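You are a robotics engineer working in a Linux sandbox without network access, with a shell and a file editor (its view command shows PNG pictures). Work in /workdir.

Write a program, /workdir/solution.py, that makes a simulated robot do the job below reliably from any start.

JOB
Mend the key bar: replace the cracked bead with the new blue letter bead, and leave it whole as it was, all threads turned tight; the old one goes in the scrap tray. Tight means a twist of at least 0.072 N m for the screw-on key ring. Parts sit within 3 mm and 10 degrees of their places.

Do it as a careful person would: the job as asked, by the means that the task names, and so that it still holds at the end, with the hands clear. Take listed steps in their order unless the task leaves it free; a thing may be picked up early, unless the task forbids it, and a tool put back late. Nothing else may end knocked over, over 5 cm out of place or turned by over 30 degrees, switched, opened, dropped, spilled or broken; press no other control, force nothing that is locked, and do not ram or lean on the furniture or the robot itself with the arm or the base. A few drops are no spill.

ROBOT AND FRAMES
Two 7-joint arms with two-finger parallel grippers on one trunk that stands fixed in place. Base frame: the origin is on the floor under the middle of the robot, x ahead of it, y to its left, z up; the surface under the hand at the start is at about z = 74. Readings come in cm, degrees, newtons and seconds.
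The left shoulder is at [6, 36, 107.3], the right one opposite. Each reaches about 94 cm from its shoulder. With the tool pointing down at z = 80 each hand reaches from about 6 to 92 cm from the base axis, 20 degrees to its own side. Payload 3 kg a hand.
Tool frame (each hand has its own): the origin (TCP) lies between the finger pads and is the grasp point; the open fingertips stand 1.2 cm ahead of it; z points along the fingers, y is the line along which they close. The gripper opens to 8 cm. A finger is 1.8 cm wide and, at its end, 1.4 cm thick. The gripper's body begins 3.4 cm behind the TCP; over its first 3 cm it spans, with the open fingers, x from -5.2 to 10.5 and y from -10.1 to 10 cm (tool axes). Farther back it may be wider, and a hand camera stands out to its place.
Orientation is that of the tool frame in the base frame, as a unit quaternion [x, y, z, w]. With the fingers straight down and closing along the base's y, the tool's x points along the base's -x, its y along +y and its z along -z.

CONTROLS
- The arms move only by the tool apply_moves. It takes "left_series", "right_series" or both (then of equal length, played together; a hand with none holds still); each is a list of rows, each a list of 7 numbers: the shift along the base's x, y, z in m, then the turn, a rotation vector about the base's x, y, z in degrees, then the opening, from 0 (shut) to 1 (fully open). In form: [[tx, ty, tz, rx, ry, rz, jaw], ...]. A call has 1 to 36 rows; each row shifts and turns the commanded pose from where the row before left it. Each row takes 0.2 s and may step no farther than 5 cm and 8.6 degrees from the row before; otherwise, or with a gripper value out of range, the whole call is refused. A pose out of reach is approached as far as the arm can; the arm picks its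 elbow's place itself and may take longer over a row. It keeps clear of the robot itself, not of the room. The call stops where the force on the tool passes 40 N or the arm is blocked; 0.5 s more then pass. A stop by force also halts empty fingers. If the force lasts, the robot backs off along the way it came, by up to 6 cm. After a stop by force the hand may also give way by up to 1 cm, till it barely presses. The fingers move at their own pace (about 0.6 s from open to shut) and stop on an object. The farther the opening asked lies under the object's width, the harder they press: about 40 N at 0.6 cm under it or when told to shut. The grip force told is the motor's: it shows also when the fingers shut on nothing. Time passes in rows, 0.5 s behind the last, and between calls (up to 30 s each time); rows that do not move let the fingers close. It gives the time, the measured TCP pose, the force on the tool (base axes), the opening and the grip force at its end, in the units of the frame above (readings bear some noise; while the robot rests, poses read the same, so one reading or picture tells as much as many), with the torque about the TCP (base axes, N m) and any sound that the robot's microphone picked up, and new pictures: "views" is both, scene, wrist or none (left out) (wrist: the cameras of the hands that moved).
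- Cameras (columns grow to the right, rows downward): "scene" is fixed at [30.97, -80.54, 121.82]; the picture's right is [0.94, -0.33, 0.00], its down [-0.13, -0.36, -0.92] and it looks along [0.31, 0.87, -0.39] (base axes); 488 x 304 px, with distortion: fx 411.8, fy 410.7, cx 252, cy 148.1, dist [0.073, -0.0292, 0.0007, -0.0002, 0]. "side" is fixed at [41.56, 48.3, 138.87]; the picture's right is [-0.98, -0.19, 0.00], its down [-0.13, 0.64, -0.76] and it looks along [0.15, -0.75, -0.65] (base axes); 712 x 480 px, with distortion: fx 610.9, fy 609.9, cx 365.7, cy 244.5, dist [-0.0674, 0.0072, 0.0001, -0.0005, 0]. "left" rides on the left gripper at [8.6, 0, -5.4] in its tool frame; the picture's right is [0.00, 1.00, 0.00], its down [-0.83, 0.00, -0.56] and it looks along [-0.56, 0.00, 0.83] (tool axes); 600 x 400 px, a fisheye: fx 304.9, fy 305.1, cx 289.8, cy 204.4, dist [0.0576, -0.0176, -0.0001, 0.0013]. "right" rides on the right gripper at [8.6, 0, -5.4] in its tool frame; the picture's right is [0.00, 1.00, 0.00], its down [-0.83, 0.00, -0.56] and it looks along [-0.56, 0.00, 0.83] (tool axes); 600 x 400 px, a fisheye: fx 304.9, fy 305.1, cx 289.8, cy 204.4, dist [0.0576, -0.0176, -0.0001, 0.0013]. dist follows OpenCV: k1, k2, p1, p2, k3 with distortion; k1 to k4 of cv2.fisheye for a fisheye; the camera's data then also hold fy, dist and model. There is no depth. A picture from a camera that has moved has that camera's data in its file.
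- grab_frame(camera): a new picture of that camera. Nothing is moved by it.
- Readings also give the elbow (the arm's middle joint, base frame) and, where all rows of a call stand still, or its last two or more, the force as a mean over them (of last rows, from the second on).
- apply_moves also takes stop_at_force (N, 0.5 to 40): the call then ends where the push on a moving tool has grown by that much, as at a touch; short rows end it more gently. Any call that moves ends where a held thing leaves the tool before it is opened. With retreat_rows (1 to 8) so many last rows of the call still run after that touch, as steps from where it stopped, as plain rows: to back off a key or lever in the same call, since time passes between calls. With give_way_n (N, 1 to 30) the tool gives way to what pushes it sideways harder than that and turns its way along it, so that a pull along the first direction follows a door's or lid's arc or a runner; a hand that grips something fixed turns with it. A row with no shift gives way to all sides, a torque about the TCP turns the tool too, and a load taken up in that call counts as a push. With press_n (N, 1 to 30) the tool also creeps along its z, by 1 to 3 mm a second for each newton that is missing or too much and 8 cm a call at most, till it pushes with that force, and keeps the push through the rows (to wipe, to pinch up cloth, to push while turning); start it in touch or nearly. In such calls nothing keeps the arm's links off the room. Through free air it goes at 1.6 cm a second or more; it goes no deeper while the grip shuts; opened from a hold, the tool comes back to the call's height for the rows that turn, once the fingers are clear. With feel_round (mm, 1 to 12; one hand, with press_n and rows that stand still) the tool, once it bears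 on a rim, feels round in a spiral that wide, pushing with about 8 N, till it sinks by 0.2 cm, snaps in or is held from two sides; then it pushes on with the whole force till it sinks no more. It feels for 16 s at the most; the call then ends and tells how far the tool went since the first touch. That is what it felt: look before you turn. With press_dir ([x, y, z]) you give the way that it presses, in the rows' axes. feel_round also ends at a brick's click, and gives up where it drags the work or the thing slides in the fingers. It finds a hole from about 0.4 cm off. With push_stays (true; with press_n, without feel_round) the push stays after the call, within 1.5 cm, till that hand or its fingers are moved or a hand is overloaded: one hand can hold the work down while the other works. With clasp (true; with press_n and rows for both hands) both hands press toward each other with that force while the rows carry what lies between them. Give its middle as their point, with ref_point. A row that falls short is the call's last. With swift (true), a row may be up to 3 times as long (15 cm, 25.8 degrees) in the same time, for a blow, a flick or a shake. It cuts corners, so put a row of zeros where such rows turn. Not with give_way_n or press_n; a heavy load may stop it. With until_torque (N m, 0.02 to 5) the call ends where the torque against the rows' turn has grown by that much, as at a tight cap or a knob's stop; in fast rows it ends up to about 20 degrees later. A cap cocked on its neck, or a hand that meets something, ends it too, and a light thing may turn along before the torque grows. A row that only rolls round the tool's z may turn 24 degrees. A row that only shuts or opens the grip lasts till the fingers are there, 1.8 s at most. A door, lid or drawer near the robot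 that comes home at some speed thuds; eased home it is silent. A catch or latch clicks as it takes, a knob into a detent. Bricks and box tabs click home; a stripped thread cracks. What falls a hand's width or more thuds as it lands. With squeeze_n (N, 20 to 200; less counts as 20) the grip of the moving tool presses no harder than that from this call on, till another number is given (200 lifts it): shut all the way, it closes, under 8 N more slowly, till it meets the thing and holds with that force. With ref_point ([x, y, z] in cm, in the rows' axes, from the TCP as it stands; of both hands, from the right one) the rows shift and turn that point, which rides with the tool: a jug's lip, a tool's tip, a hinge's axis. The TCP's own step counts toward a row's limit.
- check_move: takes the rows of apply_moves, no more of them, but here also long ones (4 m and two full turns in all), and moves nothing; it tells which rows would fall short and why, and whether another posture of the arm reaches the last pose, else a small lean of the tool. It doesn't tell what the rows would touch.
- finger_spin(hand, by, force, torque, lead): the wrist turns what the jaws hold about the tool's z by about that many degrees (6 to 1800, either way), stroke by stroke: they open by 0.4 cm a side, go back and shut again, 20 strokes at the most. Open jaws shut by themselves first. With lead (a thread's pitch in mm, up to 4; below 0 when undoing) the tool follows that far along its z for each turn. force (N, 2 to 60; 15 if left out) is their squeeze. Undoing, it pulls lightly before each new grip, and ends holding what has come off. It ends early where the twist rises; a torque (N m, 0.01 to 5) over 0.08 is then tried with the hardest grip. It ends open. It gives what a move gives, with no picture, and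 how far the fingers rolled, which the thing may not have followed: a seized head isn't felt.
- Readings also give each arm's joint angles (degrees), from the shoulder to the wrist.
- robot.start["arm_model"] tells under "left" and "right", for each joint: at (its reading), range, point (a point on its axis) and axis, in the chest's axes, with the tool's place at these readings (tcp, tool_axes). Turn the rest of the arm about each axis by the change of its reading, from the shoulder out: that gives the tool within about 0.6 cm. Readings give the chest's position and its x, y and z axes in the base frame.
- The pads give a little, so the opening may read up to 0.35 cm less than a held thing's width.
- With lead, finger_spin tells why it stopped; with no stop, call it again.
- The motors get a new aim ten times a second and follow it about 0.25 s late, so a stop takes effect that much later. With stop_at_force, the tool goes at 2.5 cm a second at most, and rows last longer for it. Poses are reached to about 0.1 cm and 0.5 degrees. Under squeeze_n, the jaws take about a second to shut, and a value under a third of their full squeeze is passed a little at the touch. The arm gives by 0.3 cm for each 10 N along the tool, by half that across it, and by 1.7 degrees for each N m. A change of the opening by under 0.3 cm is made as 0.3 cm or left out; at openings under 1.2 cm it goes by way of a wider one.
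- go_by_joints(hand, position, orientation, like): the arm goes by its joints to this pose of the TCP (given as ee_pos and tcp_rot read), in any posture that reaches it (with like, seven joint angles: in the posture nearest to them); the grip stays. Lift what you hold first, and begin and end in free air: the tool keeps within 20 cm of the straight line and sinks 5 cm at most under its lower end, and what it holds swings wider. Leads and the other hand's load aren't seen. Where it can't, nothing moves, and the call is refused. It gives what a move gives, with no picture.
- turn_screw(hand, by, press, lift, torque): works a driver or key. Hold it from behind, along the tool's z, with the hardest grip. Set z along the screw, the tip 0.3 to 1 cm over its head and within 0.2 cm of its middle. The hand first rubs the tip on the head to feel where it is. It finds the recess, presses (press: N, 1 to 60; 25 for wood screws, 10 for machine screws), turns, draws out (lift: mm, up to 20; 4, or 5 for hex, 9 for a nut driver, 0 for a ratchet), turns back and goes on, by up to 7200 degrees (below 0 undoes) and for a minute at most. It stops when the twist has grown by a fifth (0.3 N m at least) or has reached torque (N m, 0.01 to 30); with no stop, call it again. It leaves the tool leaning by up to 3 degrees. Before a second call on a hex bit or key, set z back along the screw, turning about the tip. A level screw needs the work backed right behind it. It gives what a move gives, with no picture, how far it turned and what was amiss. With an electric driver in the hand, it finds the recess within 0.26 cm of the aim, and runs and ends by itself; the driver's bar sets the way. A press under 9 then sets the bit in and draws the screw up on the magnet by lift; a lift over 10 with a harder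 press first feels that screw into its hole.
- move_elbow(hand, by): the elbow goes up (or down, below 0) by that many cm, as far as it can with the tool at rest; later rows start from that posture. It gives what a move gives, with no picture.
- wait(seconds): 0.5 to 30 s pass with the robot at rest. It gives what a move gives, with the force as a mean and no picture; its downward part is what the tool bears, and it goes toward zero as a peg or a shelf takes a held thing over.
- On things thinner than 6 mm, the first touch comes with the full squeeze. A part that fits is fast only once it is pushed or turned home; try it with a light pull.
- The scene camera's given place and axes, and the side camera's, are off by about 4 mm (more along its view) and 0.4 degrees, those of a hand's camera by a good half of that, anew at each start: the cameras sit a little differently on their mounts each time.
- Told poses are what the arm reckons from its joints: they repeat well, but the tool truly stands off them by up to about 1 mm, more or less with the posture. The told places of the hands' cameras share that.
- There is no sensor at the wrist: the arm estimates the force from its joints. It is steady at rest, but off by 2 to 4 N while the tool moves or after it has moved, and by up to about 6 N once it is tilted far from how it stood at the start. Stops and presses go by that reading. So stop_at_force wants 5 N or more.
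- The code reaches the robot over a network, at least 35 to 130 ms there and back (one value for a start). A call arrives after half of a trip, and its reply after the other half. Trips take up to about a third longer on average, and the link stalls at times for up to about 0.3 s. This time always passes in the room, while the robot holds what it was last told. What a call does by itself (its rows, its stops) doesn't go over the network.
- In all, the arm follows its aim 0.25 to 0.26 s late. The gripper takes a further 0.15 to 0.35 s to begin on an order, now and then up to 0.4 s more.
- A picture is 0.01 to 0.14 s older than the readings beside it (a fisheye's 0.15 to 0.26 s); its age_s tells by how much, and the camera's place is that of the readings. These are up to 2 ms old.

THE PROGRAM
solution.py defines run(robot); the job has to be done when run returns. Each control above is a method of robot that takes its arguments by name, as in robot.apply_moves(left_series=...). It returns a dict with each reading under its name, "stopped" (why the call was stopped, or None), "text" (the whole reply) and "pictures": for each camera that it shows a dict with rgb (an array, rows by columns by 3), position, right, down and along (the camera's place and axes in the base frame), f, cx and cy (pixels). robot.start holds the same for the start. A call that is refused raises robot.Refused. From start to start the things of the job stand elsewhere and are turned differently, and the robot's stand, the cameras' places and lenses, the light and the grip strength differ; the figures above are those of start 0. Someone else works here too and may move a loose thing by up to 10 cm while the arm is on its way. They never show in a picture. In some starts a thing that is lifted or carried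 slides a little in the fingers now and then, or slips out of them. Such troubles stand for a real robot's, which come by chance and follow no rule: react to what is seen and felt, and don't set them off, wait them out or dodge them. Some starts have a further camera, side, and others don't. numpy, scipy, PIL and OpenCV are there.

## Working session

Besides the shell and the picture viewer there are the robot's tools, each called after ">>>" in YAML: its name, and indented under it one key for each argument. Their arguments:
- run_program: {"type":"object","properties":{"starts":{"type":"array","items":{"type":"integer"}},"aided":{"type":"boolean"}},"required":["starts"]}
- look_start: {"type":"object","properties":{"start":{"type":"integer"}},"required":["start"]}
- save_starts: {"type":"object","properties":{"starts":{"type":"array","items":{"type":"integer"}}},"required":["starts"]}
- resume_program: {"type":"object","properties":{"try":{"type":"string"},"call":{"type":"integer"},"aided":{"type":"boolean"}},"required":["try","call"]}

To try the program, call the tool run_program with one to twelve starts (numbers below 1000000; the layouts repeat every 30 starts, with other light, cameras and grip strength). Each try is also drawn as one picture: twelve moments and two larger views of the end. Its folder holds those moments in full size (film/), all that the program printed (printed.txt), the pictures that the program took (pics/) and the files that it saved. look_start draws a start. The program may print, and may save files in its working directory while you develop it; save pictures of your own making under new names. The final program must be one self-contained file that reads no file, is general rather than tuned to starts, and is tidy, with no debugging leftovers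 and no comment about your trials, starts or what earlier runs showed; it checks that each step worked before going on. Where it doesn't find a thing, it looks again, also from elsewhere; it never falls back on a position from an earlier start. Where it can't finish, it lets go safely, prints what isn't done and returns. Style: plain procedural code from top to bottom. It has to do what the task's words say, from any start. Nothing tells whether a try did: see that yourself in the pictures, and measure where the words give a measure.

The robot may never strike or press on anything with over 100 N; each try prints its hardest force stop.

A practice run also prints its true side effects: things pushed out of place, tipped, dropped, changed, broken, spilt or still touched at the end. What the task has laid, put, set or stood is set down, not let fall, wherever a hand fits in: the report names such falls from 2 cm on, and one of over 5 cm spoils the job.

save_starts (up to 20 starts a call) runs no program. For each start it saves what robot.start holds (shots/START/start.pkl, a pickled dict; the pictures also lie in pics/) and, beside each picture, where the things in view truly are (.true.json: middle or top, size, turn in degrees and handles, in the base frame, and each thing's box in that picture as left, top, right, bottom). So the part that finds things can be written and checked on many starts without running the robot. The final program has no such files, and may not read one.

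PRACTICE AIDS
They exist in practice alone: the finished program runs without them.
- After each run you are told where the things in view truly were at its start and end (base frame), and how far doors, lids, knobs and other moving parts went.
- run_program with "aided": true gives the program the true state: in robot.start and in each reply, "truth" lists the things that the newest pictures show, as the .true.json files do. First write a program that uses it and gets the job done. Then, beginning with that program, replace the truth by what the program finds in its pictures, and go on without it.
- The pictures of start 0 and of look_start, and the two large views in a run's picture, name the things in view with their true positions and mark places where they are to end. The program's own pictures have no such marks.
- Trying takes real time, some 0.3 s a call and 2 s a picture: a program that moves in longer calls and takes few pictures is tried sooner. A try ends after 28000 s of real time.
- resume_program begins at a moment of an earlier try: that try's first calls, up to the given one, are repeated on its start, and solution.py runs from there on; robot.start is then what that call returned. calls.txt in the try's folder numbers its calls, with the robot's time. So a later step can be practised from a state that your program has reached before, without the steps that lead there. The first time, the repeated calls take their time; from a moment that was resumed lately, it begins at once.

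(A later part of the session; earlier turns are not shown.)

View /workdir/v/a.png

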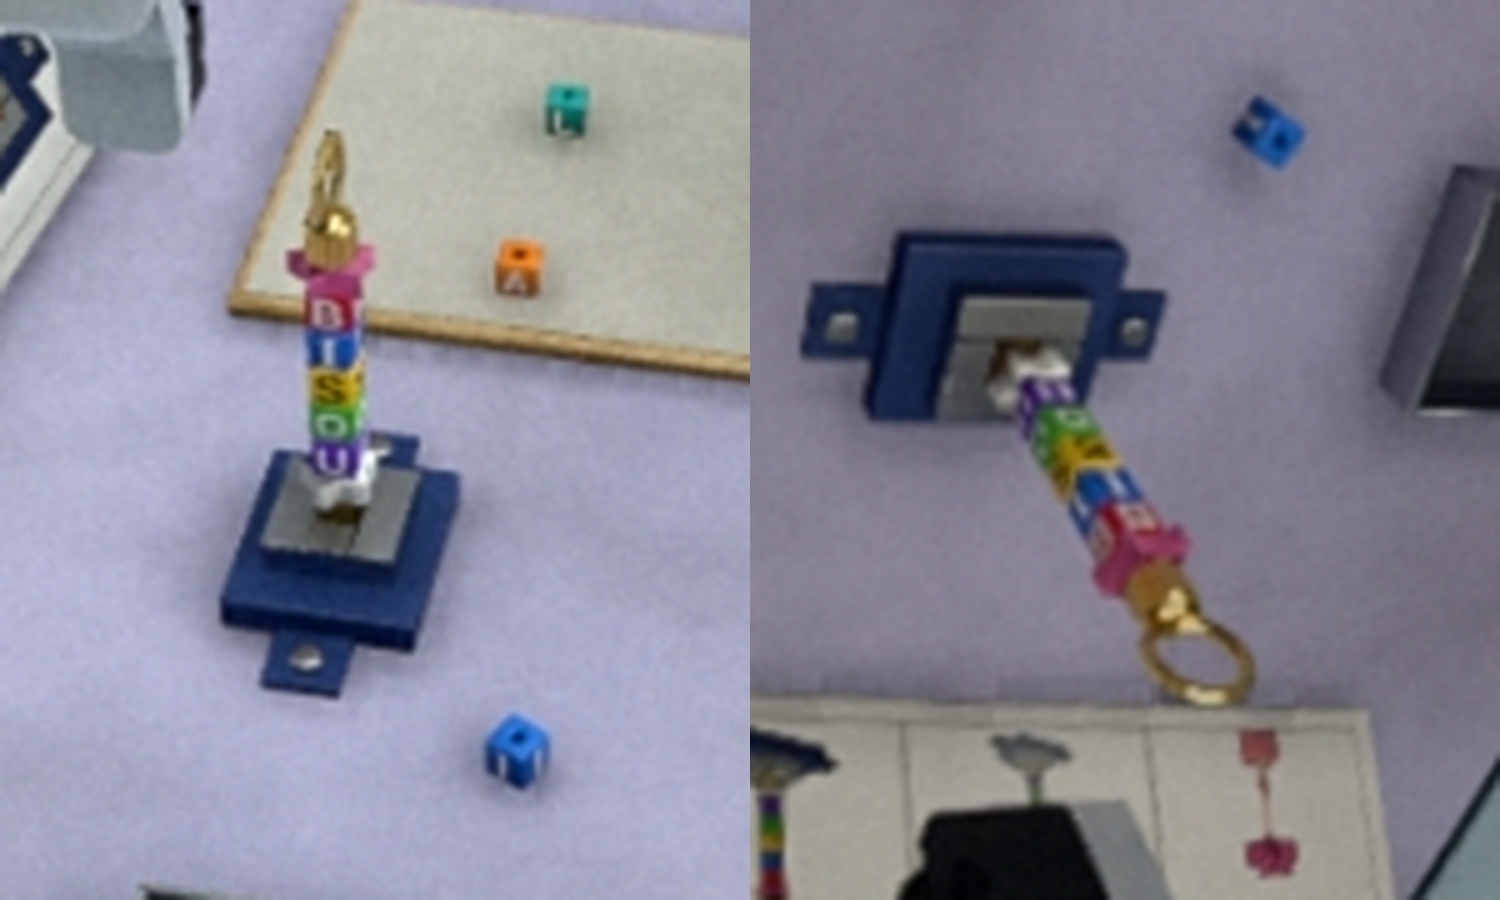

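```bash
cd /workdir; cat > summ.py <<'E'
import json,pickle,glob
for s in range(30):
    T={}
    st=pickle.load(open(f'shots/{s}/start.pkl','rb'))
    for f in sorted(glob.glob(f'shots/{s}/pics/*.true.json')):
        for t in json.load(open(f))['things']:
            k=(t['name'],tuple(t.get('centre',t.get('top'))))
            T[k]=t
    o=f"{s:2d} {''.join(c[0:2] for c in st['pictures'])} "
    for k,t in sorted(T.items(),key=lambda a:(a[0][0])):
        n=k[0]
        if n in('cracked bead','screw-on key ring','star bead','felt bead board') or (n=='letter bead' and k[1][2]<77) or (n=='scrap tray' and 'top' in t):
            o+=f" {n[:5]}{k[1]}y{t['yaw']:.0f}" + (f"t{t['tilt']}" if t.get('tilt') else '')
    print(o)
E
python3 summ.py; python3 -c "
import pickle
for s in range(30):
    st=pickle.load(open(f'/workdir/shots/{s}/start.pkl','rb'))
    print(s,st['left_ee_pos'],st['right_ee_pos'],st['left_tcp_rot'],st['right_tcp_rot'],[(c,p['rgb'].shape[:2],p['f'],p['position'].round().tolist()) for c,p in st['pictures'].items() if c!='left'])
"
```

```text
 0 scrilesi  crack(58.5, -16.5, 83.0)y-90 felt (55.5, -36.5, 74.5)y-90 lette(51.7, -9.2, 74.7)y65 scrap(56.5, 3.5, 74.4)y-90 screw(58.5, -16.6, 88.0)y-90 star (58.6, -16.5, 85.5)y-90
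 1 scrilesi  crack(68.5, -21.5, 83.0)y-90 felt (65.5, -41.5, 74.5)y-90 lette(60.8, -27.3, 74.7)y106 scrap(66.5, -1.5, 74.4)y-90 screw(68.5, -21.6, 88.0)y-90 star (68.6, -21.5, 85.5)y-90
 2 scrilesi  crack(68.5, -6.5, 83.0)y-90 felt (65.5, -26.5, 74.5)y-90 lette(54.2, -11.4, 74.7)y-141 scrap(66.5, 13.5, 74.4)y-90 screw(68.5, -6.6, 88.0)y-90 star (68.6, -6.5, 85.5)y-90
 3 scrilesi  crack(78.5, -6.5, 83.0)y-90 felt (75.5, -26.5, 74.5)y-90 lette(87.9, -7.6, 74.7)y-20 scrap(75.2, 2.6, 74.4)y38 screw(78.5, -6.6, 88.0)y-90 star (78.6, -6.5, 85.5)y-90
 4 scrilesi  crack(78.5, -1.5, 83.0)y-90 felt (72.3, -19.7, 74.5)y-116 lette(81.3, -19.4, 75.6)y5 scrap(76.5, 18.5, 74.4)y-90 screw(78.5, -1.6, 88.0)y-90 star (78.6, -1.5, 85.5)y-90
 5 scrilesi  crack(68.5, -16.5, 83.0)y-90 felt (60.9, -34.8, 74.5)y-52 lette(49.9, -31.6, 75.6)y93 scrap(66.5, 3.5, 74.4)y-90 screw(68.5, -16.6, 88.0)y-90 star (68.6, -16.5, 85.5)y-90
 6 scrilesi  crack(78.5, -6.5, 83.0)y-90 felt (75.5, -26.5, 74.5)y-90 lette(90.8, -15.8, 74.7)y-104 scrap(85.3, -1.1, 74.4)y98 screw(78.5, -6.6, 88.0)y-90 star (78.6, -6.5, 85.5)y-90
 7 scrilesi  crack(68.5, -21.5, 83.0)y-90 felt (65.5, -41.5, 74.5)y-90 lette(58.1, -17.5, 74.7)y67 scrap(66.5, -1.5, 74.4)y-90 screw(68.5, -21.6, 88.0)y-90 star (68.6, -21.5, 85.5)y-90
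 8 scrilesi  crack(58.5, -11.5, 83.0)y-90 felt (57.0, -27.4, 74.5)y-104 lette(52.3, -18.2, 75.6)y78 scrap(56.5, 8.5, 74.4)y-90 screw(58.5, -11.6, 88.0)y-90 star (58.6, -11.5, 85.5)y-90
 9 scrilesi  crack(78.5, -1.5, 83.0)y-90 felt (75.5, -21.5, 74.5)y-90 lette(71.7, -4.5, 74.7)y157 scrap(70.7, 4.7, 74.4)y62 screw(78.5, -1.6, 88.0)y-90 star (78.6, -1.5, 85.5)y-90
10 scrilesi  crack(63.5, -6.5, 83.0)y-90 felt (60.5, -26.5, 74.5)y-90 lette(58.5, -12.2, 74.7)y-167 scrap(61.5, 13.5, 74.4)y-90 screw(63.5, -6.6, 88.0)y-90 star (63.6, -6.5, 85.5)y-90
11 scrilesi  crack(73.5, -6.5, 83.0)y-90 felt (70.5, -26.5, 74.5)y-90 lette(87.1, -0.8, 74.7)y-139 scrap(71.5, 13.5, 74.4)y-90 screw(73.5, -6.6, 88.0)y-90 star (73.6, -6.5, 85.5)y-90
12 scrilesi  crack(63.5, -16.5, 83.0)y-90 felt (60.5, -36.5, 74.5)y-90 lette(71.6, -17.7, 74.7)y71 scrap(61.5, 3.5, 74.4)y-90 screw(63.5, -16.6, 88.0)y-90 star (63.6, -16.5, 85.5)y-90
13 scrilesi  crack(73.5, -1.5, 83.0)y-90 felt (70.5, -21.5, 74.5)y-90 lette(64.6, -8.2, 74.7)y110 scrap(71.5, 18.5, 74.4)y-90 screw(73.5, -1.6, 88.0)y-90 star (73.6, -1.5, 85.5)y-90
14 scrilesi  crack(73.5, -1.5, 83.0)y-90 felt (70.5, -21.5, 74.5)y-90 lette(83.3, 3.5, 74.7)y-137 scrap(71.5, 18.5, 74.4)y-90 screw(73.5, -1.6, 88.0)y-90 star (73.6, -1.5, 85.5)y-90
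15 scrilesi  crack(63.5, -16.5, 83.0)y-90 felt (56.7, -40.0, 74.5)y-90 lette(59.7, -30.9, 75.6)y-159 scrap(61.5, 3.5, 74.4)y-90 screw(63.5, -16.6, 88.0)y-90 star (63.6, -16.5, 85.5)y-90
16 scrilesi  crack(68.5, -6.5, 83.0)y-90 felt (65.5, -26.5, 74.5)y-90 lette(73.7, -4.0, 74.7)y67t90 scrap(66.5, 13.5, 74.4)y-90 screw(68.5, -6.6, 88.0)y-90 star (68.6, -6.5, 85.5)y-90
17 scrilesi  crack(58.5, -11.5, 83.0)y-90 felt (55.5, -31.5, 74.5)y-90 lette(58.1, -18.6, 74.7)y171t90 scrap(56.5, 8.5, 74.4)y-90 screw(58.5, -11.6, 88.0)y-90 star (58.6, -11.5, 85.5)y-90
18 scrilesi  crack(73.5, -1.5, 83.0)y-90 felt (70.5, -21.5, 74.5)y-90 lette(63.5, -3.1, 74.7)y-93 scrap(71.5, 18.5, 74.4)y-90 screw(73.5, -1.6, 88.0)y-90 star (73.6, -1.5, 85.5)y-90
19 scrilesi  crack(63.5, -6.5, 83.0)y-90 felt (51.4, -28.0, 74.5)y-94 lette(50.4, -34.0, 75.6)y150 scrap(61.5, 13.5, 74.4)y-90 screw(63.5, -6.6, 88.0)y-90 star (63.6, -6.5, 85.5)y-90
20 scrilesi  crack(73.5, -11.5, 83.0)y-90 felt (70.5, -31.5, 74.5)y-90 lette(66.5, -13.5, 74.7)y-115 scrap(71.5, 8.5, 74.4)y-90 screw(73.5, -11.6, 88.0)y-90 star (73.6, -11.5, 85.5)y-90
21 scrilesi  crack(63.5, -6.5, 83.0)y-90 felt (60.5, -26.5, 74.5)y-90 lette(70.9, 1.5, 74.7)y103 scrap(61.5, 13.5, 74.4)y-90 screw(63.5, -6.6, 88.0)y-90 star (63.6, -6.5, 85.5)y-90
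22 scrilesi  crack(63.5, -6.5, 83.0)y-90 felt (60.5, -26.5, 74.5)y-90 lette(55.7, -3.4, 74.7)y-120 scrap(61.5, 13.5, 74.4)y-90 screw(63.5, -6.6, 88.0)y-90 star (63.6, -6.5, 85.5)y-90
23 scrilesi  crack(63.5, -21.5, 83.0)y-90 felt (60.5, -41.5, 74.5)y-90 lette(57.8, -14.7, 74.7)y159 scrap(72.1, -22.9, 74.4)y-172 screw(63.5, -21.6, 88.0)y-90 star (63.6, -21.5, 85.5)y-90
24 scrilesi  crack(63.5, -6.5, 83.0)y-90 felt (65.8, -25.3, 74.5)y-84 lette(74.3, -25.1, 75.6)y96 scrap(71.3, -3.7, 74.4)y114 screw(63.5, -6.6, 88.0)y-90 star (63.6, -6.5, 85.5)y-90
25 scrilesi  crack(73.5, -11.5, 83.0)y-90 felt (66.1, -29.8, 74.5)y-67 lette(72.4, -34.2, 75.6)y-14 scrap(71.5, 8.5, 74.4)y-90 screw(73.5, -11.6, 88.0)y-90 star (73.6, -11.5, 85.5)y-90
26 scrilesi  crack(63.5, -16.5, 83.0)y-90 felt (58.3, -36.7, 74.5)y-71 lette(53.0, -33.8, 75.6)y-11 scrap(61.5, 3.5, 74.4)y-90 screw(63.5, -16.6, 88.0)y-90 star (63.6, -16.5, 85.5)y-90
27 scrilesi  crack(73.5, -16.5, 83.0)y-90 lette(78.9, -20.0, 74.7)y-76 scrap(71.5, 3.5, 74.4)y-90 screw(73.5, -16.6, 88.0)y-90 star (73.6, -16.5, 85.5)y-90
28 scrilesi  crack(58.5, -16.5, 83.0)y-90 felt (55.5, -36.5, 74.5)y-90 lette(53.5, -21.7, 74.7)y59 scrap(67.2, -16.3, 74.4)y88 screw(58.5, -16.6, 88.0)y-90 star (58.6, -16.5, 85.5)y-90
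29 scrilesi  crack(73.5, -6.5, 83.0)y-90 felt (70.5, -26.5, 74.5)y-90 lette(60.8, -6.8, 74.7)y125 scrap(71.5, 13.5, 74.4)y-90 screw(73.5, -6.6, 88.0)y-90 star (73.6, -6.5, 85.5)y-90
0 [53.38, 9.37, 114.24] [45.79, -35.06, 105.17] [-0.001, 1.0, 0.001, 0.0] [0.0, 1.0, 0.0, 0.0] [('scene', (304, 488), 411.8, [31.0, -81.0, 122.0]), ('right', (400, 600), 304.9, [37.0, -35.0, 111.0]), ('side', (480, 712), 610.9, [42.0, 48.0, 139.0])]
1 [55.42, 1.96, 107.48] [45.18, -30.81, 110.68] [0.0, 1.0, 0.001, 0.0] [0.0, 1.0, 0.001, 0.0] [('scene', (304, 488), 411.8, [49.0, -68.0, 154.0]), ('right', (400, 600), 304.9, [37.0, -31.0, 116.0]), ('side', (480, 712), 570.0, [37.0, -1.0, 168.0])]
2 [47.76, 21.48, 106.98] [51.14, -22.41, 114.02] [-0.001, 1.0, 0.0, 0.0] [0.001, 1.0, 0.0, 0.0] [('scene', (304, 488), 411.8, [44.0, 2.0, 170.0]), ('right', (400, 600), 304.9, [43.0, -22.0, 119.0]), ('side', (480, 712), 610.9, [52.0, -59.0, 145.0])]
3 [65.21, 22.65, 110.85] [58.76, -37.49, 114.58] [0.0, 1.0, 0.0, 0.0] [0.0, 1.0, -0.001, 0.0] [('scene', (304, 488), 349.3, [104.0, 53.0, 142.0]), ('right', (400, 600), 304.9, [50.0, -38.0, 120.0]), ('side', (480, 712), 610.9, [47.0, -22.0, 173.0])]
4 [58.52, 30.11, 113.94] [60.76, -31.15, 114.13] [0.002, 1.0, 0.0, -0.001] [0.0, 1.0, 0.0, -0.001] [('scene', (304, 488), 411.8, [68.0, -72.0, 140.0]), ('right', (400, 600), 304.9, [52.0, -31.0, 120.0]), ('side', (480, 712), 610.9, [46.0, 97.0, 158.0])]
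5 [56.19, 16.83, 109.8] [46.23, -29.27, 112.42] [0.0, 1.0, 0.0, -0.001] [-0.001, 1.0, 0.0, -0.001] [('scene', (304, 488), 343.4, [35.0, -69.0, 137.0]), ('right', (400, 600), 304.9, [38.0, -29.0, 118.0]), ('side', (480, 712), 602.2, [47.0, -9.0, 174.0])]
6 [62.29, 15.69, 110.77] [59.45, -29.23, 111.47] [0.0, 1.0, 0.0, -0.001] [0.0, 1.0, 0.0, 0.0] [('scene', (304, 488), 411.8, [50.0, -72.0, 137.0]), ('right', (400, 600), 304.9, [51.0, -29.0, 117.0]), ('side', (480, 712), 610.9, [33.0, 83.0, 154.0])]
7 [66.62, 10.89, 108.05] [52.54, -41.3, 104.78] [0.002, 1.0, 0.0, -0.001] [-0.001, 1.0, 0.0, -0.001] [('scene', (304, 488), 411.8, [22.0, -77.0, 113.0]), ('right', (400, 600), 304.9, [44.0, -41.0, 110.0]), ('side', (480, 712), 530.4, [100.0, -71.0, 136.0])]
8 [66.01, 20.92, 111.35] [44.14, -30.5, 107.94] [0.0, 1.0, 0.0, 0.0] [0.0, 1.0, 0.0, 0.0] [('scene', (304, 488), 411.8, [9.0, -58.0, 134.0]), ('right', (400, 600), 304.9, [35.0, -31.0, 113.0]), ('side', (480, 712), 594.6, [23.0, 58.0, 134.0])]
9 [57.78, 18.92, 106.62] [52.85, -19.66, 109.8] [0.0, 1.0, 0.0, 0.0] [0.0, 1.0, 0.0, 0.0] [('scene', (304, 488), 411.8, [48.0, 72.0, 111.0]), ('right', (400, 600), 304.9, [44.0, -20.0, 115.0]), ('side', (480, 712), 610.9, [43.0, -54.0, 146.0])]
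10 [52.34, 23.95, 114.48] [53.66, -33.81, 112.92] [0.0, 1.0, 0.0, -0.001] [0.001, 1.0, 0.0, -0.001] [('scene', (304, 488), 409.4, [61.0, -57.0, 161.0]), ('right', (400, 600), 304.9, [45.0, -34.0, 118.0]), ('side', (480, 712), 608.7, [26.0, 4.0, 173.0])]
11 [54.39, 14.79, 110.78] [55.01, -23.19, 108.77] [0.001, 1.0, 0.0, 0.0] [0.001, 1.0, 0.001, -0.001] [('scene', (304, 488), 411.8, [53.0, -69.0, 146.0]), ('right', (400, 600), 304.9, [46.0, -23.0, 114.0]), ('side', (480, 712), 539.9, [86.0, 57.0, 146.0])]
12 [33.4, 3.85, 111.66] [45.17, -39.05, 112.95] [0.0, 1.0, 0.0, 0.0] [0.0, 1.0, 0.0, 0.0] [('scene', (304, 488), 411.8, [44.0, 35.0, 158.0]), ('right', (400, 600), 304.9, [37.0, -39.0, 118.0]), ('side', (480, 712), 513.7, [90.0, -57.0, 158.0])]
13 [58.29, 22.0, 109.97] [52.27, -17.19, 110.84] [0.0, 1.0, 0.0, 0.0] [-0.001, 1.0, 0.0, 0.001] [('scene', (304, 488), 411.8, [47.0, -71.0, 119.0]), ('right', (400, 600), 304.9, [44.0, -17.0, 116.0]), ('side', (480, 712), 610.9, [7.0, 79.0, 154.0])]
14 [57.24, 19.89, 112.78] [52.68, -15.64, 104.38] [0.0, 1.0, 0.0, 0.0] [0.0, 1.0, 0.0, 0.0] [('scene', (304, 488), 411.8, [24.0, -61.0, 119.0]), ('right', (400, 600), 304.9, [44.0, -16.0, 110.0]), ('side', (480, 712), 560.6, [113.0, 39.0, 152.0])]
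15 [40.92, 3.71, 109.43] [56.65, -32.48, 113.14] [0.0, 1.0, -0.001, 0.001] [0.0, 1.0, 0.0, 0.0] [('scene', (304, 488), 408.5, [21.0, -74.0, 117.0]), ('right', (400, 600), 304.9, [48.0, -32.0, 119.0]), ('side', (480, 712), 547.7, [32.0, 47.0, 135.0])]
16 [50.41, 23.61, 104.32] [53.81, -25.62, 108.65] [0.001, 1.0, 0.0, 0.0] [0.0, 1.0, 0.0, -0.001] [('scene', (304, 488), 411.8, [54.0, -76.0, 120.0]), ('right', (400, 600), 304.9, [45.0, -26.0, 114.0]), ('side', (480, 712), 610.9, [26.0, 26.0, 160.0])]
17 [53.05, 10.1, 107.76] [57.13, -31.45, 113.58] [0.0, 1.0, 0.0, 0.0] [0.0, 1.0, 0.0, 0.0] [('scene', (304, 488), 411.8, [6.0, -68.0, 112.0]), ('right', (400, 600), 304.9, [49.0, -31.0, 119.0]), ('side', (480, 712), 610.9, [55.0, 58.0, 141.0])]
18 [57.29, 29.44, 108.04] [51.52, -25.02, 113.95] [0.001, 1.0, 0.0, 0.0] [0.0, 1.0, 0.0, 0.0] [('scene', (304, 488), 411.8, [30.0, -69.0, 110.0]), ('right', (400, 600), 304.9, [43.0, -25.0, 119.0]), ('side', (480, 712), 610.9, [47.0, -91.0, 162.0])]
19 [60.6, 27.83, 111.22] [48.57, -27.28, 105.18] [0.001, 1.0, 0.0, -0.001] [-0.001, 1.0, 0.001, 0.0] [('scene', (304, 488), 360.4, [76.0, -53.0, 161.0]), ('right', (400, 600), 304.9, [40.0, -27.0, 111.0]), ('side', (480, 712), 610.9, [-1.0, -102.0, 114.0])]
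20 [51.0, 12.16, 106.97] [50.49, -23.4, 111.23] [0.001, 1.0, 0.001, -0.001] [0.0, 1.0, 0.0, 0.0] [('scene', (304, 488), 411.8, [49.0, -73.0, 134.0]), ('right', (400, 600), 304.9, [42.0, -23.0, 117.0]), ('side', (480, 712), 529.1, [85.0, 43.0, 155.0])]
21 [53.27, 19.81, 108.8] [58.26, -29.48, 113.09] [0.0, 1.0, 0.0, 0.0] [0.0, 1.0, 0.0, -0.001] [('scene', (304, 488), 411.8, [22.0, -65.0, 133.0]), ('right', (400, 600), 304.9, [50.0, -30.0, 119.0]), ('side', (480, 712), 586.3, [14.0, 50.0, 133.0])]
22 [65.89, 19.48, 114.82] [47.58, -23.58, 110.99] [0.001, 1.0, 0.0, 0.0] [0.001, 1.0, 0.0, 0.0] [('scene', (304, 488), 391.7, [37.0, 48.0, 149.0]), ('right', (400, 600), 304.9, [39.0, -24.0, 116.0]), ('side', (480, 712), 536.6, [107.0, 16.0, 154.0])]
23 [63.74, 0.61, 110.8] [46.46, -43.37, 104.56] [0.0, 1.0, 0.0, 0.0] [0.0, 1.0, -0.001, 0.001] [('scene', (304, 488), 411.8, [35.0, -83.0, 133.0]), ('right', (400, 600), 304.9, [38.0, -43.0, 110.0]), ('side', (480, 712), 516.6, [95.0, -56.0, 156.0])]
24 [54.97, 14.48, 111.65] [44.34, -26.9, 109.06] [0.0, 1.0, 0.0, 0.0] [0.0, 1.0, 0.0, 0.0] [('scene', (304, 488), 411.8, [19.0, -65.0, 124.0]), ('right', (400, 600), 304.9, [36.0, -27.0, 114.0]), ('side', (480, 712), 610.9, [28.0, 53.0, 133.0])]
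25 [58.46, 17.29, 108.79] [58.62, -30.58, 107.01] [0.001, 1.0, 0.0, 0.001] [0.001, 1.0, 0.0, 0.001] [('scene', (304, 488), 401.7, [30.0, -67.0, 132.0]), ('right', (400, 600), 304.9, [50.0, -31.0, 112.0]), ('side', (480, 712), 537.2, [52.0, 58.0, 132.0])]
26 [40.78, 4.69, 108.51] [46.17, -28.43, 106.04] [-0.001, 1.0, -0.001, 0.0] [-0.001, 1.0, 0.0, 0.0] [('scene', (304, 488), 398.6, [42.0, -82.0, 141.0]), ('right', (400, 600), 304.9, [38.0, -28.0, 111.0]), ('side', (480, 712), 597.5, [52.0, 32.0, 161.0])]
27 [56.25, 9.98, 114.25] [49.17, -26.31, 115.0] [0.0, 1.0, 0.0, 0.0] [0.0, 1.0, 0.0, 0.001] [('scene', (304, 488), 411.8, [10.0, -62.0, 117.0]), ('right', (400, 600), 304.9, [41.0, -26.0, 120.0]), ('side', (480, 712), 560.4, [74.0, -57.0, 158.0])]
28 [40.75, 5.11, 109.48] [48.07, -44.27, 113.62] [0.0, 1.0, 0.0, 0.0] [-0.001, 1.0, 0.0, -0.001] [('scene', (304, 488), 405.5, [35.0, -14.0, 171.0]), ('right', (400, 600), 304.9, [39.0, -44.0, 119.0]), ('side', (480, 712), 610.9, [51.0, -75.0, 150.0])]
29 [48.35, 18.62, 110.34] [52.45, -22.24, 106.2] [0.0, 1.0, 0.0, 0.001] [-0.001, 1.0, -0.001, 0.001] [('scene', (304, 488), 411.8, [56.0, -52.0, 161.0]), ('right', (400, 600), 304.9, [44.0, -22.0, 112.0]), ('side', (480, 712), 560.1, [61.0, 59.0, 145.0])]
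```

```bash
cd /workdir; python3 -c "
from PIL import Image
c=Image.new('RGB',(1600,1350))
for i in range(20):
    a=Image.open(f'shots/{i}/pics/000_side.png').resize((400,270),Image.LANCZOS)
    c.paste(a,((i%4)*400,(i//4)*270))
c.save('v/a.png')
c=Image.new('RGB',(1600,1350))
for i in range(20):
    a=Image.open(f'shots/{i}/pics/000_right.png').resize((400,270),Image.LANCZOS)
    c.paste(a,((i%4)*400,(i//4)*270))
c.save('v/b.png')
"
```

```text
(no output)
```

View /workdir/v/a.png

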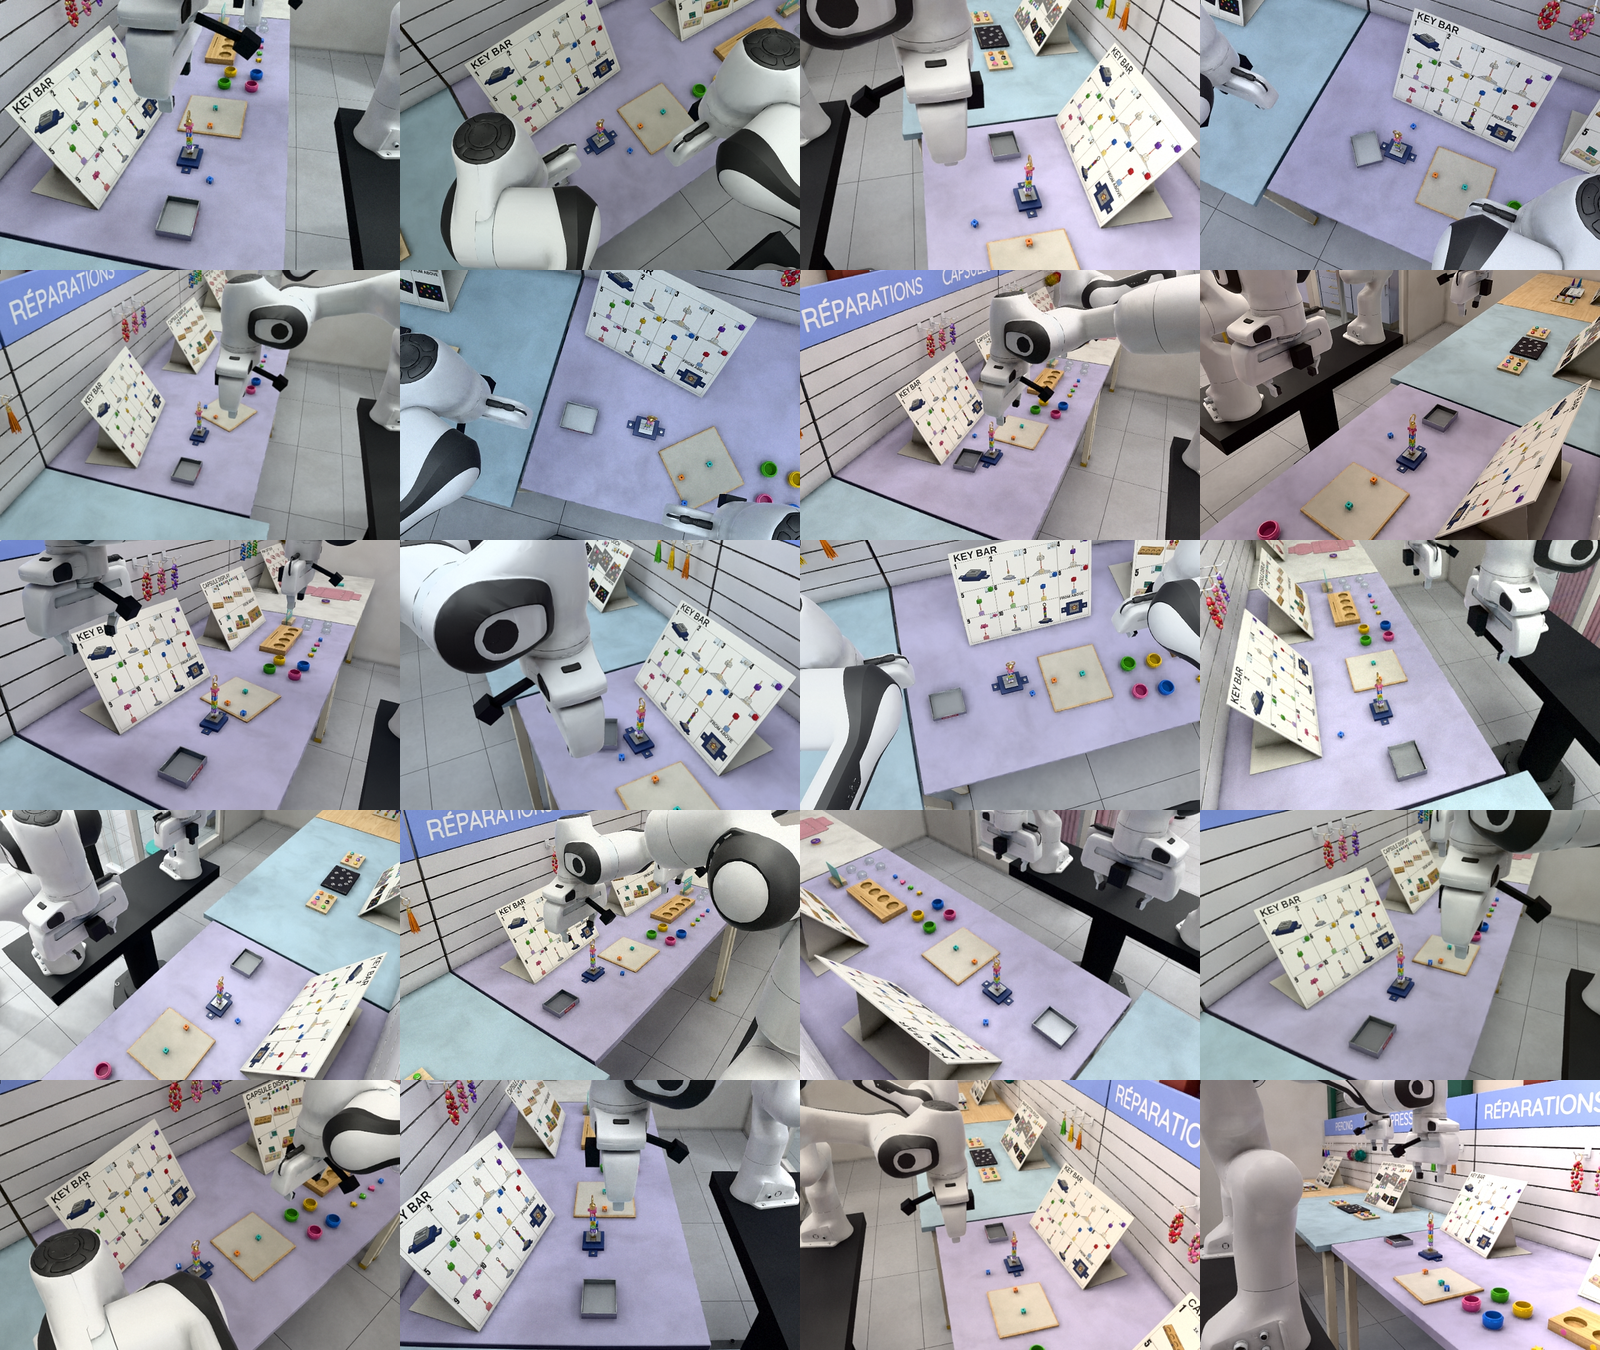

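View /workdir/v/b.png

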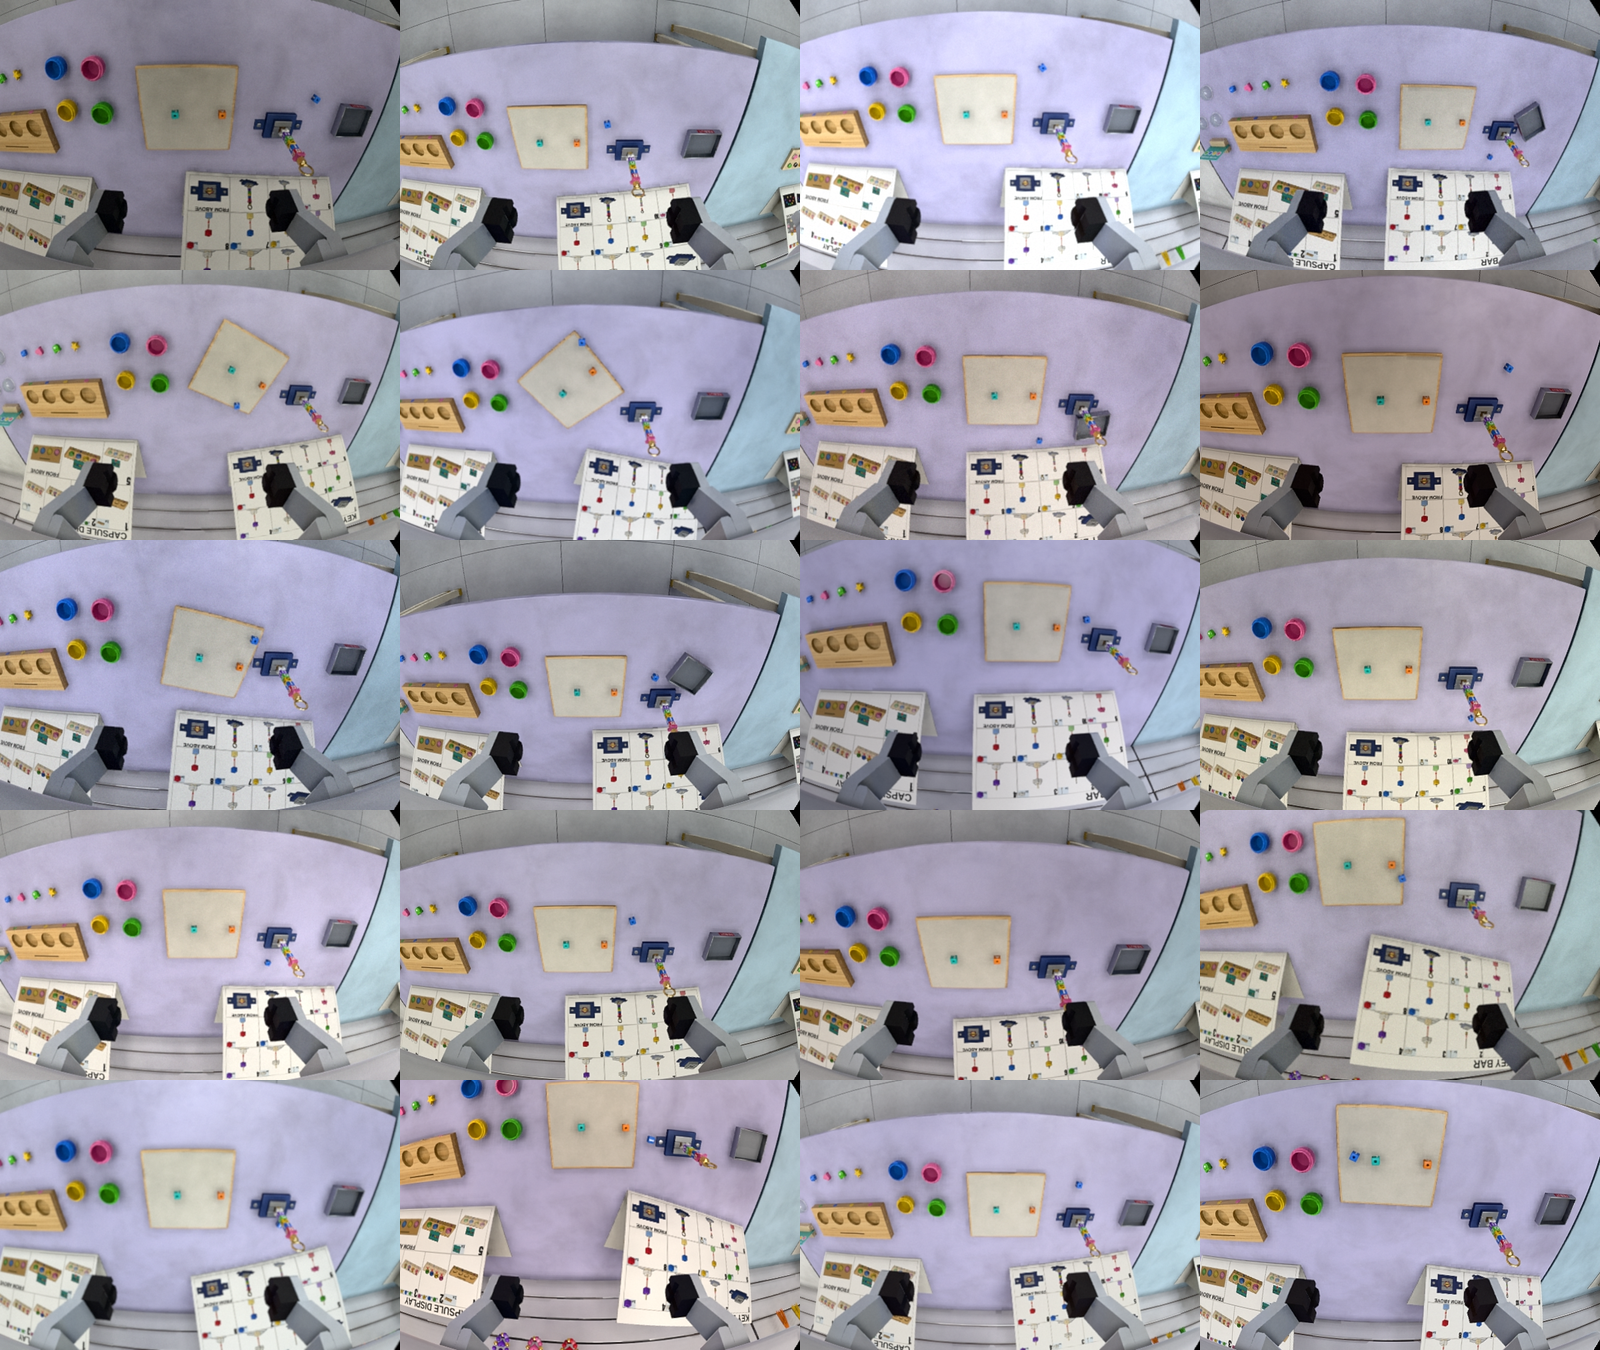

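```bash
cd /workdir; mkdir -p dev; cat > dev/lib0.py <<'E'
import numpy as np, cv2, math, pickle
from scipy.spatial.transform import Rotation as Rot
np.set_printoptions(precision=3, suppress=True, linewidth=160)
S = {}
def init(robot):
    S['robot']=robot; S['r']=robot.start; S['jaw']={h:min(1,robot.start[h+'_finger_gap']/8) for h in('left','right')}
def pose(h='right'):
    r=S['r']; return np.array(r[h+'_ee_pos'],float), Rot.from_quat(r[h+'_tcp_rot'])
DOWN=Rot.from_quat([0,1,0,0])
def ori(yaw=0,lean=0):
    return Rot.from_euler('z',yaw,degrees=True)*Rot.from_euler('y',-lean,degrees=True)*DOWN
def show(tag,h='right'):
    r=S['r']; p,R=pose(h)
    e=(R*DOWN.inv()).as_euler('ZYX',degrees=True)
    print(f"{tag}: t{r['clock']} p{p} ypr{e.round(1)} F{r[h+'_wrist_force']} T{r[h+'_wrist_torque']} gap{r[h+'_finger_gap']} gf{r[h+'_grip_force']} st={r['stopped']}")
def call(name,**k):
    r=getattr(S['robot'],name)(**k); S['r']={**S['r'],**r}; return r
def rows(rw,h='right',**k):
    rw=[[float(x) for x in a] for a in rw]
    S['jaw'][h]=rw[-1][6]
    return call('apply_moves',**{h+'_series':rw},**k)
def go(p,R=None,jaw=None,h='right',step=3.0,rstep=8,**k):
    p0,R0=pose(h)
    if R is None: R=R0
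    if jaw is None: jaw=S['jaw'][h]
    d=np.array(p,float)-p0; v=(R*R0.inv()).as_rotvec(degrees=True)
    n=max(1,math.ceil(np.linalg.norm(d)/step),math.ceil(np.linalg.norm(v)/rstep))
    rw=[[*(d/n/100),*(v/n),jaw]]*n
    while len(rw)>36:
        rows(rw[:36],h); rw=rw[36:]
    return rows(rw,h,**k)
def jaw(j,h='right',**k):
    return rows([[0,0,0,0,0,0,j]],h,**k)
def snap(c='right'):
    r=S['robot'].grab_frame(camera=c); return r
def truth(r,names=None):
    for t in r.get('truth',[]) if isinstance(r.get('truth',[]),list) else r['truth']['things']:
        if names is None or t['name'] in names: print('   ',t['name'],t.get('centre'),t.get('yaw'),t.get('tilt'),t.get('foot_top_z'))
E
cat > dev/e1.py <<'E'
def run(robot):
    init(robot)
    print(type(robot.start['truth']), str(robot.start['truth'])[:300])
    print([a for a in dir(robot) if not a.startswith('_')])
    B=np.array([58.5,-16.5,0])
    r=go(B+[0,0,100],ori(),views='wrist'); print(r['text']); print(r.keys())
    r=go(B+[0,0,93],ori(),views='wrist'); show('a')
    r=go(B+[0,0,87.6],ori(),views='wrist'); show('b')
    r=snap('right'); print(r['text'], r.keys())
    r=go(B+[0,0,93],ori()); show('a')
    r=go(B+[0,0,93],ori(90),views='wrist'); show('a')
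    r=go(B+[0,0,87.6],ori(90),views='wrist'); show('b')
    # left camera looks at it from the side
    R=Rot.from_euler('z',-60,degrees=True)*Rot.from_euler('y',-60,degrees=True)*Rot.from_euler('z',180,degrees=True)*DOWN
    print(robot.check_move(right_series=[[0.3,0.15,0,0,0,0,1]])['text'])
    r=go(B+[0,0,93],ori(90)); show('a')
    r=go(B+[-8,0,93],ori(0)); show('a')
    r=go(B+[-4,0,82],ori(0,20),views='wrist'); show('a')
    r=jaw(0,views='both'); show('c'); print(r['text'])
E
cat dev/lib0.py dev/e1.py > solution.py
```

```text
(no output)
```

>>> run_program:
  starts: [0]
  aided: true

```text
start 0: the program ran to its end; ended at 16 s after 12 calls; force stops 0; side effects: none; picture: runs/003_start0/film.png
truly, at the start (base frame, cm): bead bar middle [58.5, -16.5, 81.0], turned -90.0 degrees; flower bead middle [58.5, -16.5, 77.6], turned -90.0 degrees; letter bead middle [58.5, -16.5, 78.8], turned -90.0 degrees; letter bead middle [58.5, -16.5, 80.2], turned -90.0 degrees; letter bead middle [58.5, -16.5, 81.6], turned -90.0 degrees; letter bead middle [51.7, -9.2, 74.7], turned 65.0 degrees; letter bead middle [58.5, -16.5, 84.4], turned -90.0 degrees; star bead middle [58.6, -16.5, 85.5], turned -90.0 degrees; screw-on key ring middle [58.5, -16.6, 88.0], turned -90.0 degrees; cracked bead middle [58.5, -16.5, 83.0], turned -90.0 degrees; scrap tray top [56.5, 3.5, 74.4], turned -90.0 degrees; spare bead middle [55.5, -38.8, 75.6], turned -86.0 degrees; spare bead middle [55.5, -29.6, 75.6], turned -89.0 degrees; felt bead board middle [55.5, -36.5, 74.5], turned -90.0 degrees; capsule cup middle [45.5, -54.0, 75.3], turned -90.0 degrees; capsule cup middle [55.0, -54.0, 75.3], turned -90.0 degrees
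truly, at the end (base frame, cm): bead bar middle [58.5, -16.5, 81.0], turned -90.0 degrees; flower bead middle [58.5, -16.5, 77.6], turned -90.0 degrees; letter bead middle [58.5, -16.5, 78.8], turned -90.0 degrees; letter bead middle [58.5, -16.5, 80.2], turned -90.0 degrees; letter bead middle [58.5, -16.5, 81.6], turned -90.0 degrees; letter bead middle [51.7, -9.2, 74.7], turned 65.0 degrees; letter bead middle [58.5, -16.5, 84.4], turned -90.0 degrees; star bead middle [58.6, -16.5, 85.5], turned -90.0 degrees; screw-on key ring middle [58.5, -16.6, 88.0], turned -90.0 degrees; cracked bead middle [58.5, -16.5, 83.0], turned -90.0 degrees; scrap tray top [56.5, 3.5, 74.4], turned -90.0 degrees; spare bead middle [55.5, -29.6, 75.6], turned -89.0 degrees; felt bead board middle [55.5, -36.5, 74.5], turned -90.0 degrees; scrap tray middle [56.5, 3.5, 75.1], turned -90.0 degrees; spare bead middle [55.5, -38.8, 75.6], turned -86.0 degrees; leaflet middle [83.2, -17.0, 87.3], turned -95.0 degrees
 'text', 'clock', 'left_ee_pos', 'left_tcp_rot', 'left_wrist_force', 'left_wrist_torque', 'left_finger_gap', 'left_grip_force', 'left_joint angles', 'left_elbow', 'right_ee_pos', 'right_tcp_rot', 'right_wrist_force', 'right_wrist_torque', 'right_finger_gap', 'right_grip_force', 'right_joint angles', 'right_elbow', "right joints allow a turn about the tool's z of", 'chest position', 'chest axes', 'truth', 'pictures'])
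a: t3.5 p[ 58.53 -16.52  92.98] ypr[0. 0. 0.] F[-0.3, -0.1, 0.6] T[0.13, -0.42, 0.14] gap8.01 gf0.1 st=None
b: t4.5 p[ 58.51 -16.54  87.63] ypr[0. 0. 0.] F[-0.3, -0.7, 1.7] T[0.19, -0.19, -0.05] gap8.01 gf0.0 st=None
taken dict_keys(['stopped', 'text', 'taken', 'truth', 'pictures'])
a: t5.6 p[ 58.5  -16.49  93.07] ypr[ 0.  -0.1  0. ] F[-0.5, -1.1, -1.6] T[0.24, -0.33, -0.1] gap8.01 gf0.0 st=None
a: t8.5 p[ 58.51 -16.45  92.89] ypr[90.   0.2  0. ] F[0.2, -1.0, 1.3] T[0.31, -0.16, -0.21] gap8.01 gf0.0 st=None
b: t9.5 p[ 58.47 -16.53  87.54] ypr[89.8  0.2 -0. ] F[-0.6, -0.8, 1.5] T[0.34, -0.22, 0.05] gap8.01 gf0.0 st=None
right hand would fall short: row 1 (row 1: the arm is stretched; short by 8.8 cm and 0.0 degrees; no clear posture reaches the last pose from here)
a: t10.5 p[ 58.56 -16.55  93.05] ypr[90.3 -0.1  0.2] F[0.9, -1.3, -1.8] T[0.27, -0.06, -0.1] gap8.01 gf0.0 st=None
a: t13.5 p[ 50.41 -16.5   93.07] ypr[-0.3  0.   0.1] F[2.2, -0.5, 0.0] T[0.22, 0.12, 0.11] gap8.01 gf0.1 st=None
a: t14.9 p[ 54.6  -16.52  82.02] ypr[  0.  -20.3  -0.1] F[0.7, -0.7, 0.9] T[0.3, 0.0, 0.04] gap8.01 gf0.1 st=None
c: t16.4 p[ 54.58 -16.48  81.99] ypr[  0.  -20.3  -0.1] F[-0.2, -1.4, 0.4] T[0.32, -0.11, 0.01] gap0.0 gf30.0 st=None
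clock: 16.4
left_ee_pos: [53.36, 9.36, 114.24]
left_tcp_rot: [-0.001, 1.0, 0.001, 0.0]
left_wrist_force: [-0.3, -0.1, 0.5]
left_mean force: [-0.34, -0.11, 0.53]
left_wrist_torque: [0.21, -0.26, 0.1]
left_finger_gap: 8.01
left_grip_force: 0.1
left_joint angles: [23.3, -3.2, 6.0, 111.7, 0.3, 71.5, 29.2]
left_elbow: [11.6, 32.69, 139.31]
right_ee_pos: [54.58, -16.48, 81.99]
right_tcp_rot: [0.0, 0.984, -0.001, 0.176]
right_wrist_force: [-0.2, -1.4, 0.4]
right_mean force: [-0.2, -1.33, 0.51]
right_wrist_torque: [0.32, -0.11, 0.01]
right_finger_gap: 0.0
right_grip_force: 30.0
right_joint angles: [29.7, 22.3, -13.7, 138.2, -53.2, 1.3, 70.9]
right_elbow: [23.81, -28.1, 133.51]
right joints allow a turn about the tool's z of: [150.0, -290.0]
chest position: [0.0, -0.02, 107.31]
chest axes: [[1.0, 0.0, 0.0], [0.0, 1.0, 0.0], [0.0, 0.0, 1.0]]
```

```bash
cd /workdir; ls -R runs/003_start0; cat runs/003_start0/calls.txt; head -c 1500 runs/003_start0/printed.txt
```

```text
runs/003_start0:
calls.txt
film
film.png
pics
printed.txt
solution.py

runs/003_start0/film:
00_0s.png
01_0s.png
02_6s.png
03_6s.png
04_6s.png
05_14s.png
06_14s.png
07_16s.png
08_16s.png
09_16s.png
10_16s.png
11_16s.png

runs/003_start0/pics:
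000_left.json
000_left.png
000_right.json
000_right.png
000_scene.json
000_scene.png
000_side.json
000_side.png
001_right.json
001_right.png
002_right.json
002_right.png
003_right.json
003_right.png
004_right.json
004_right.png
007_right.json
007_right.png
008_right.json
008_right.png
013_right.json
013_right.png
014_right.json
014_right.png
014_scene.json
014_scene.png
1 2.4 s apply_moves
2 3.5 s apply_moves
3 4.5 s apply_moves
4 4.6 s grab_frame
5 5.6 s apply_moves
6 8.5 s apply_moves
7 9.5 s apply_moves
8 9.6 s check_move
9 10.5 s apply_moves
10 13.5 s apply_moves
11 14.9 s apply_moves
12 16.4 s apply_moves
<class 'list'> [{'name': 'bead bar', 'centre': [58.5, -16.5, 81.0], 'size': [1.2, 1.2, 11.5], 'yaw': -90.0, 'tilt': 0, 'foot_top_z': [75.2, 86.7]}, {'name': 'flower bead', 'centre': [58.5, -16.5, 77.6], 'size': [2.2, 2.2, 0.9], 'yaw': -90.0, 'tilt': 0, 'foot_top_z': [77.2, 78.1]}, {'name': 'letter bead', 'centre':
['Refused', 'start']
clock: 2.4
left_ee_pos: [53.38, 9.4, 114.24]
left_tcp_rot: [-0.001, 1.0, 0.0, 0.0]
left_wrist_force: [-1.1, 0.8, 0.0]
left_wrist_torque: [0.04, -0.21, -0.07]
left_finger_gap: 8.01
left_grip_force: 0.1
left_joint angles: [23.3, -3.2, 5.9, 111.7, 0.3, 71.5, 29.2]
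left_elbow: [11.6, 32.69, 139.31]
right_ee_pos: [58.47, -16.43, 99.97]
right_tcp_rot: [0.0, 1.0, -0.001, 0.0]
right_wrist_force: [0.3, -1.2, 1.1]
right_wrist_torque: [0.3, -0.18, -0.11]
right_finger_gap: 8.01
right_grip_force: 0.1
right_joint angles: [9.0, 6.8, 11.7, 121.2, -1.8, 52.2, 21.7]
right_elbow: [17.39, -32.51, 137.71]
right joints allow a turn about the tool's z of: [100.0, -230.0]
chest position: [0.0, -0.01, 107.31]
chest axes: [[1.0, 0.0002, 0.0], [-0.0002, 1.0, 0.0], [0.0, 0.0, 1.0]]
dict_keys(['stopped', 'text', 'clock', 'left_ee_pos', 'left_tcp_rot', 'left_wrist_force', 'left_wrist_torque', 'left_finger_gap', 'left_grip_force', 'left_joint angles', 'left_elbow', 'right_ee_pos', 'right_tcp_rot', 'right_wrist_force', 'right_wrist_torque', 'right_finger_gap', 'right_grip_force', 'right_joint angles', 'right_elbow', "right joints allow a turn about the tool's z of", 'chest pos
```

```bash
cd /workdir; cat > mont.py <<'E'
import sys
from PIL import Image, ImageDraw
# usage: mont.py out cols scale crop(x0,y0,x1,y1 or -) files...
out,cols,sc,crop=sys.argv[1],int(sys.argv[2]),float(sys.argv[3]),sys.argv[4]
ims=[]
for f in sys.argv[5:]:
    a=Image.open(f).convert('RGB')
    if crop!='-': a=a.crop(tuple(int(x) for x in crop.split(',')))
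    a=a.resize((int(a.width*sc),int(a.height*sc)),Image.BICUBIC)
    ImageDraw.Draw(a).text((3,3),'/'.join(f.split('/')[-3::2])[:40],fill=(255,255,0))
    ims.append(a)
w=max(a.width for a in ims);h=max(a.height for a in ims)
c=Image.new('RGB',(w*cols,h*((len(ims)+cols-1)//cols)))
for i,a in enumerate(ims): c.paste(a,((i%cols)*w,(i//cols)*h))
c.save(out)
E
P=runs/003_start0/pics; python3 mont.py v/a.png 2 1.25 - $P/001_right.png $P/002_right.png $P/003_right.png $P/008_right.png $P/013_right.png $P/014_right.png
```

```text
(no output)
```

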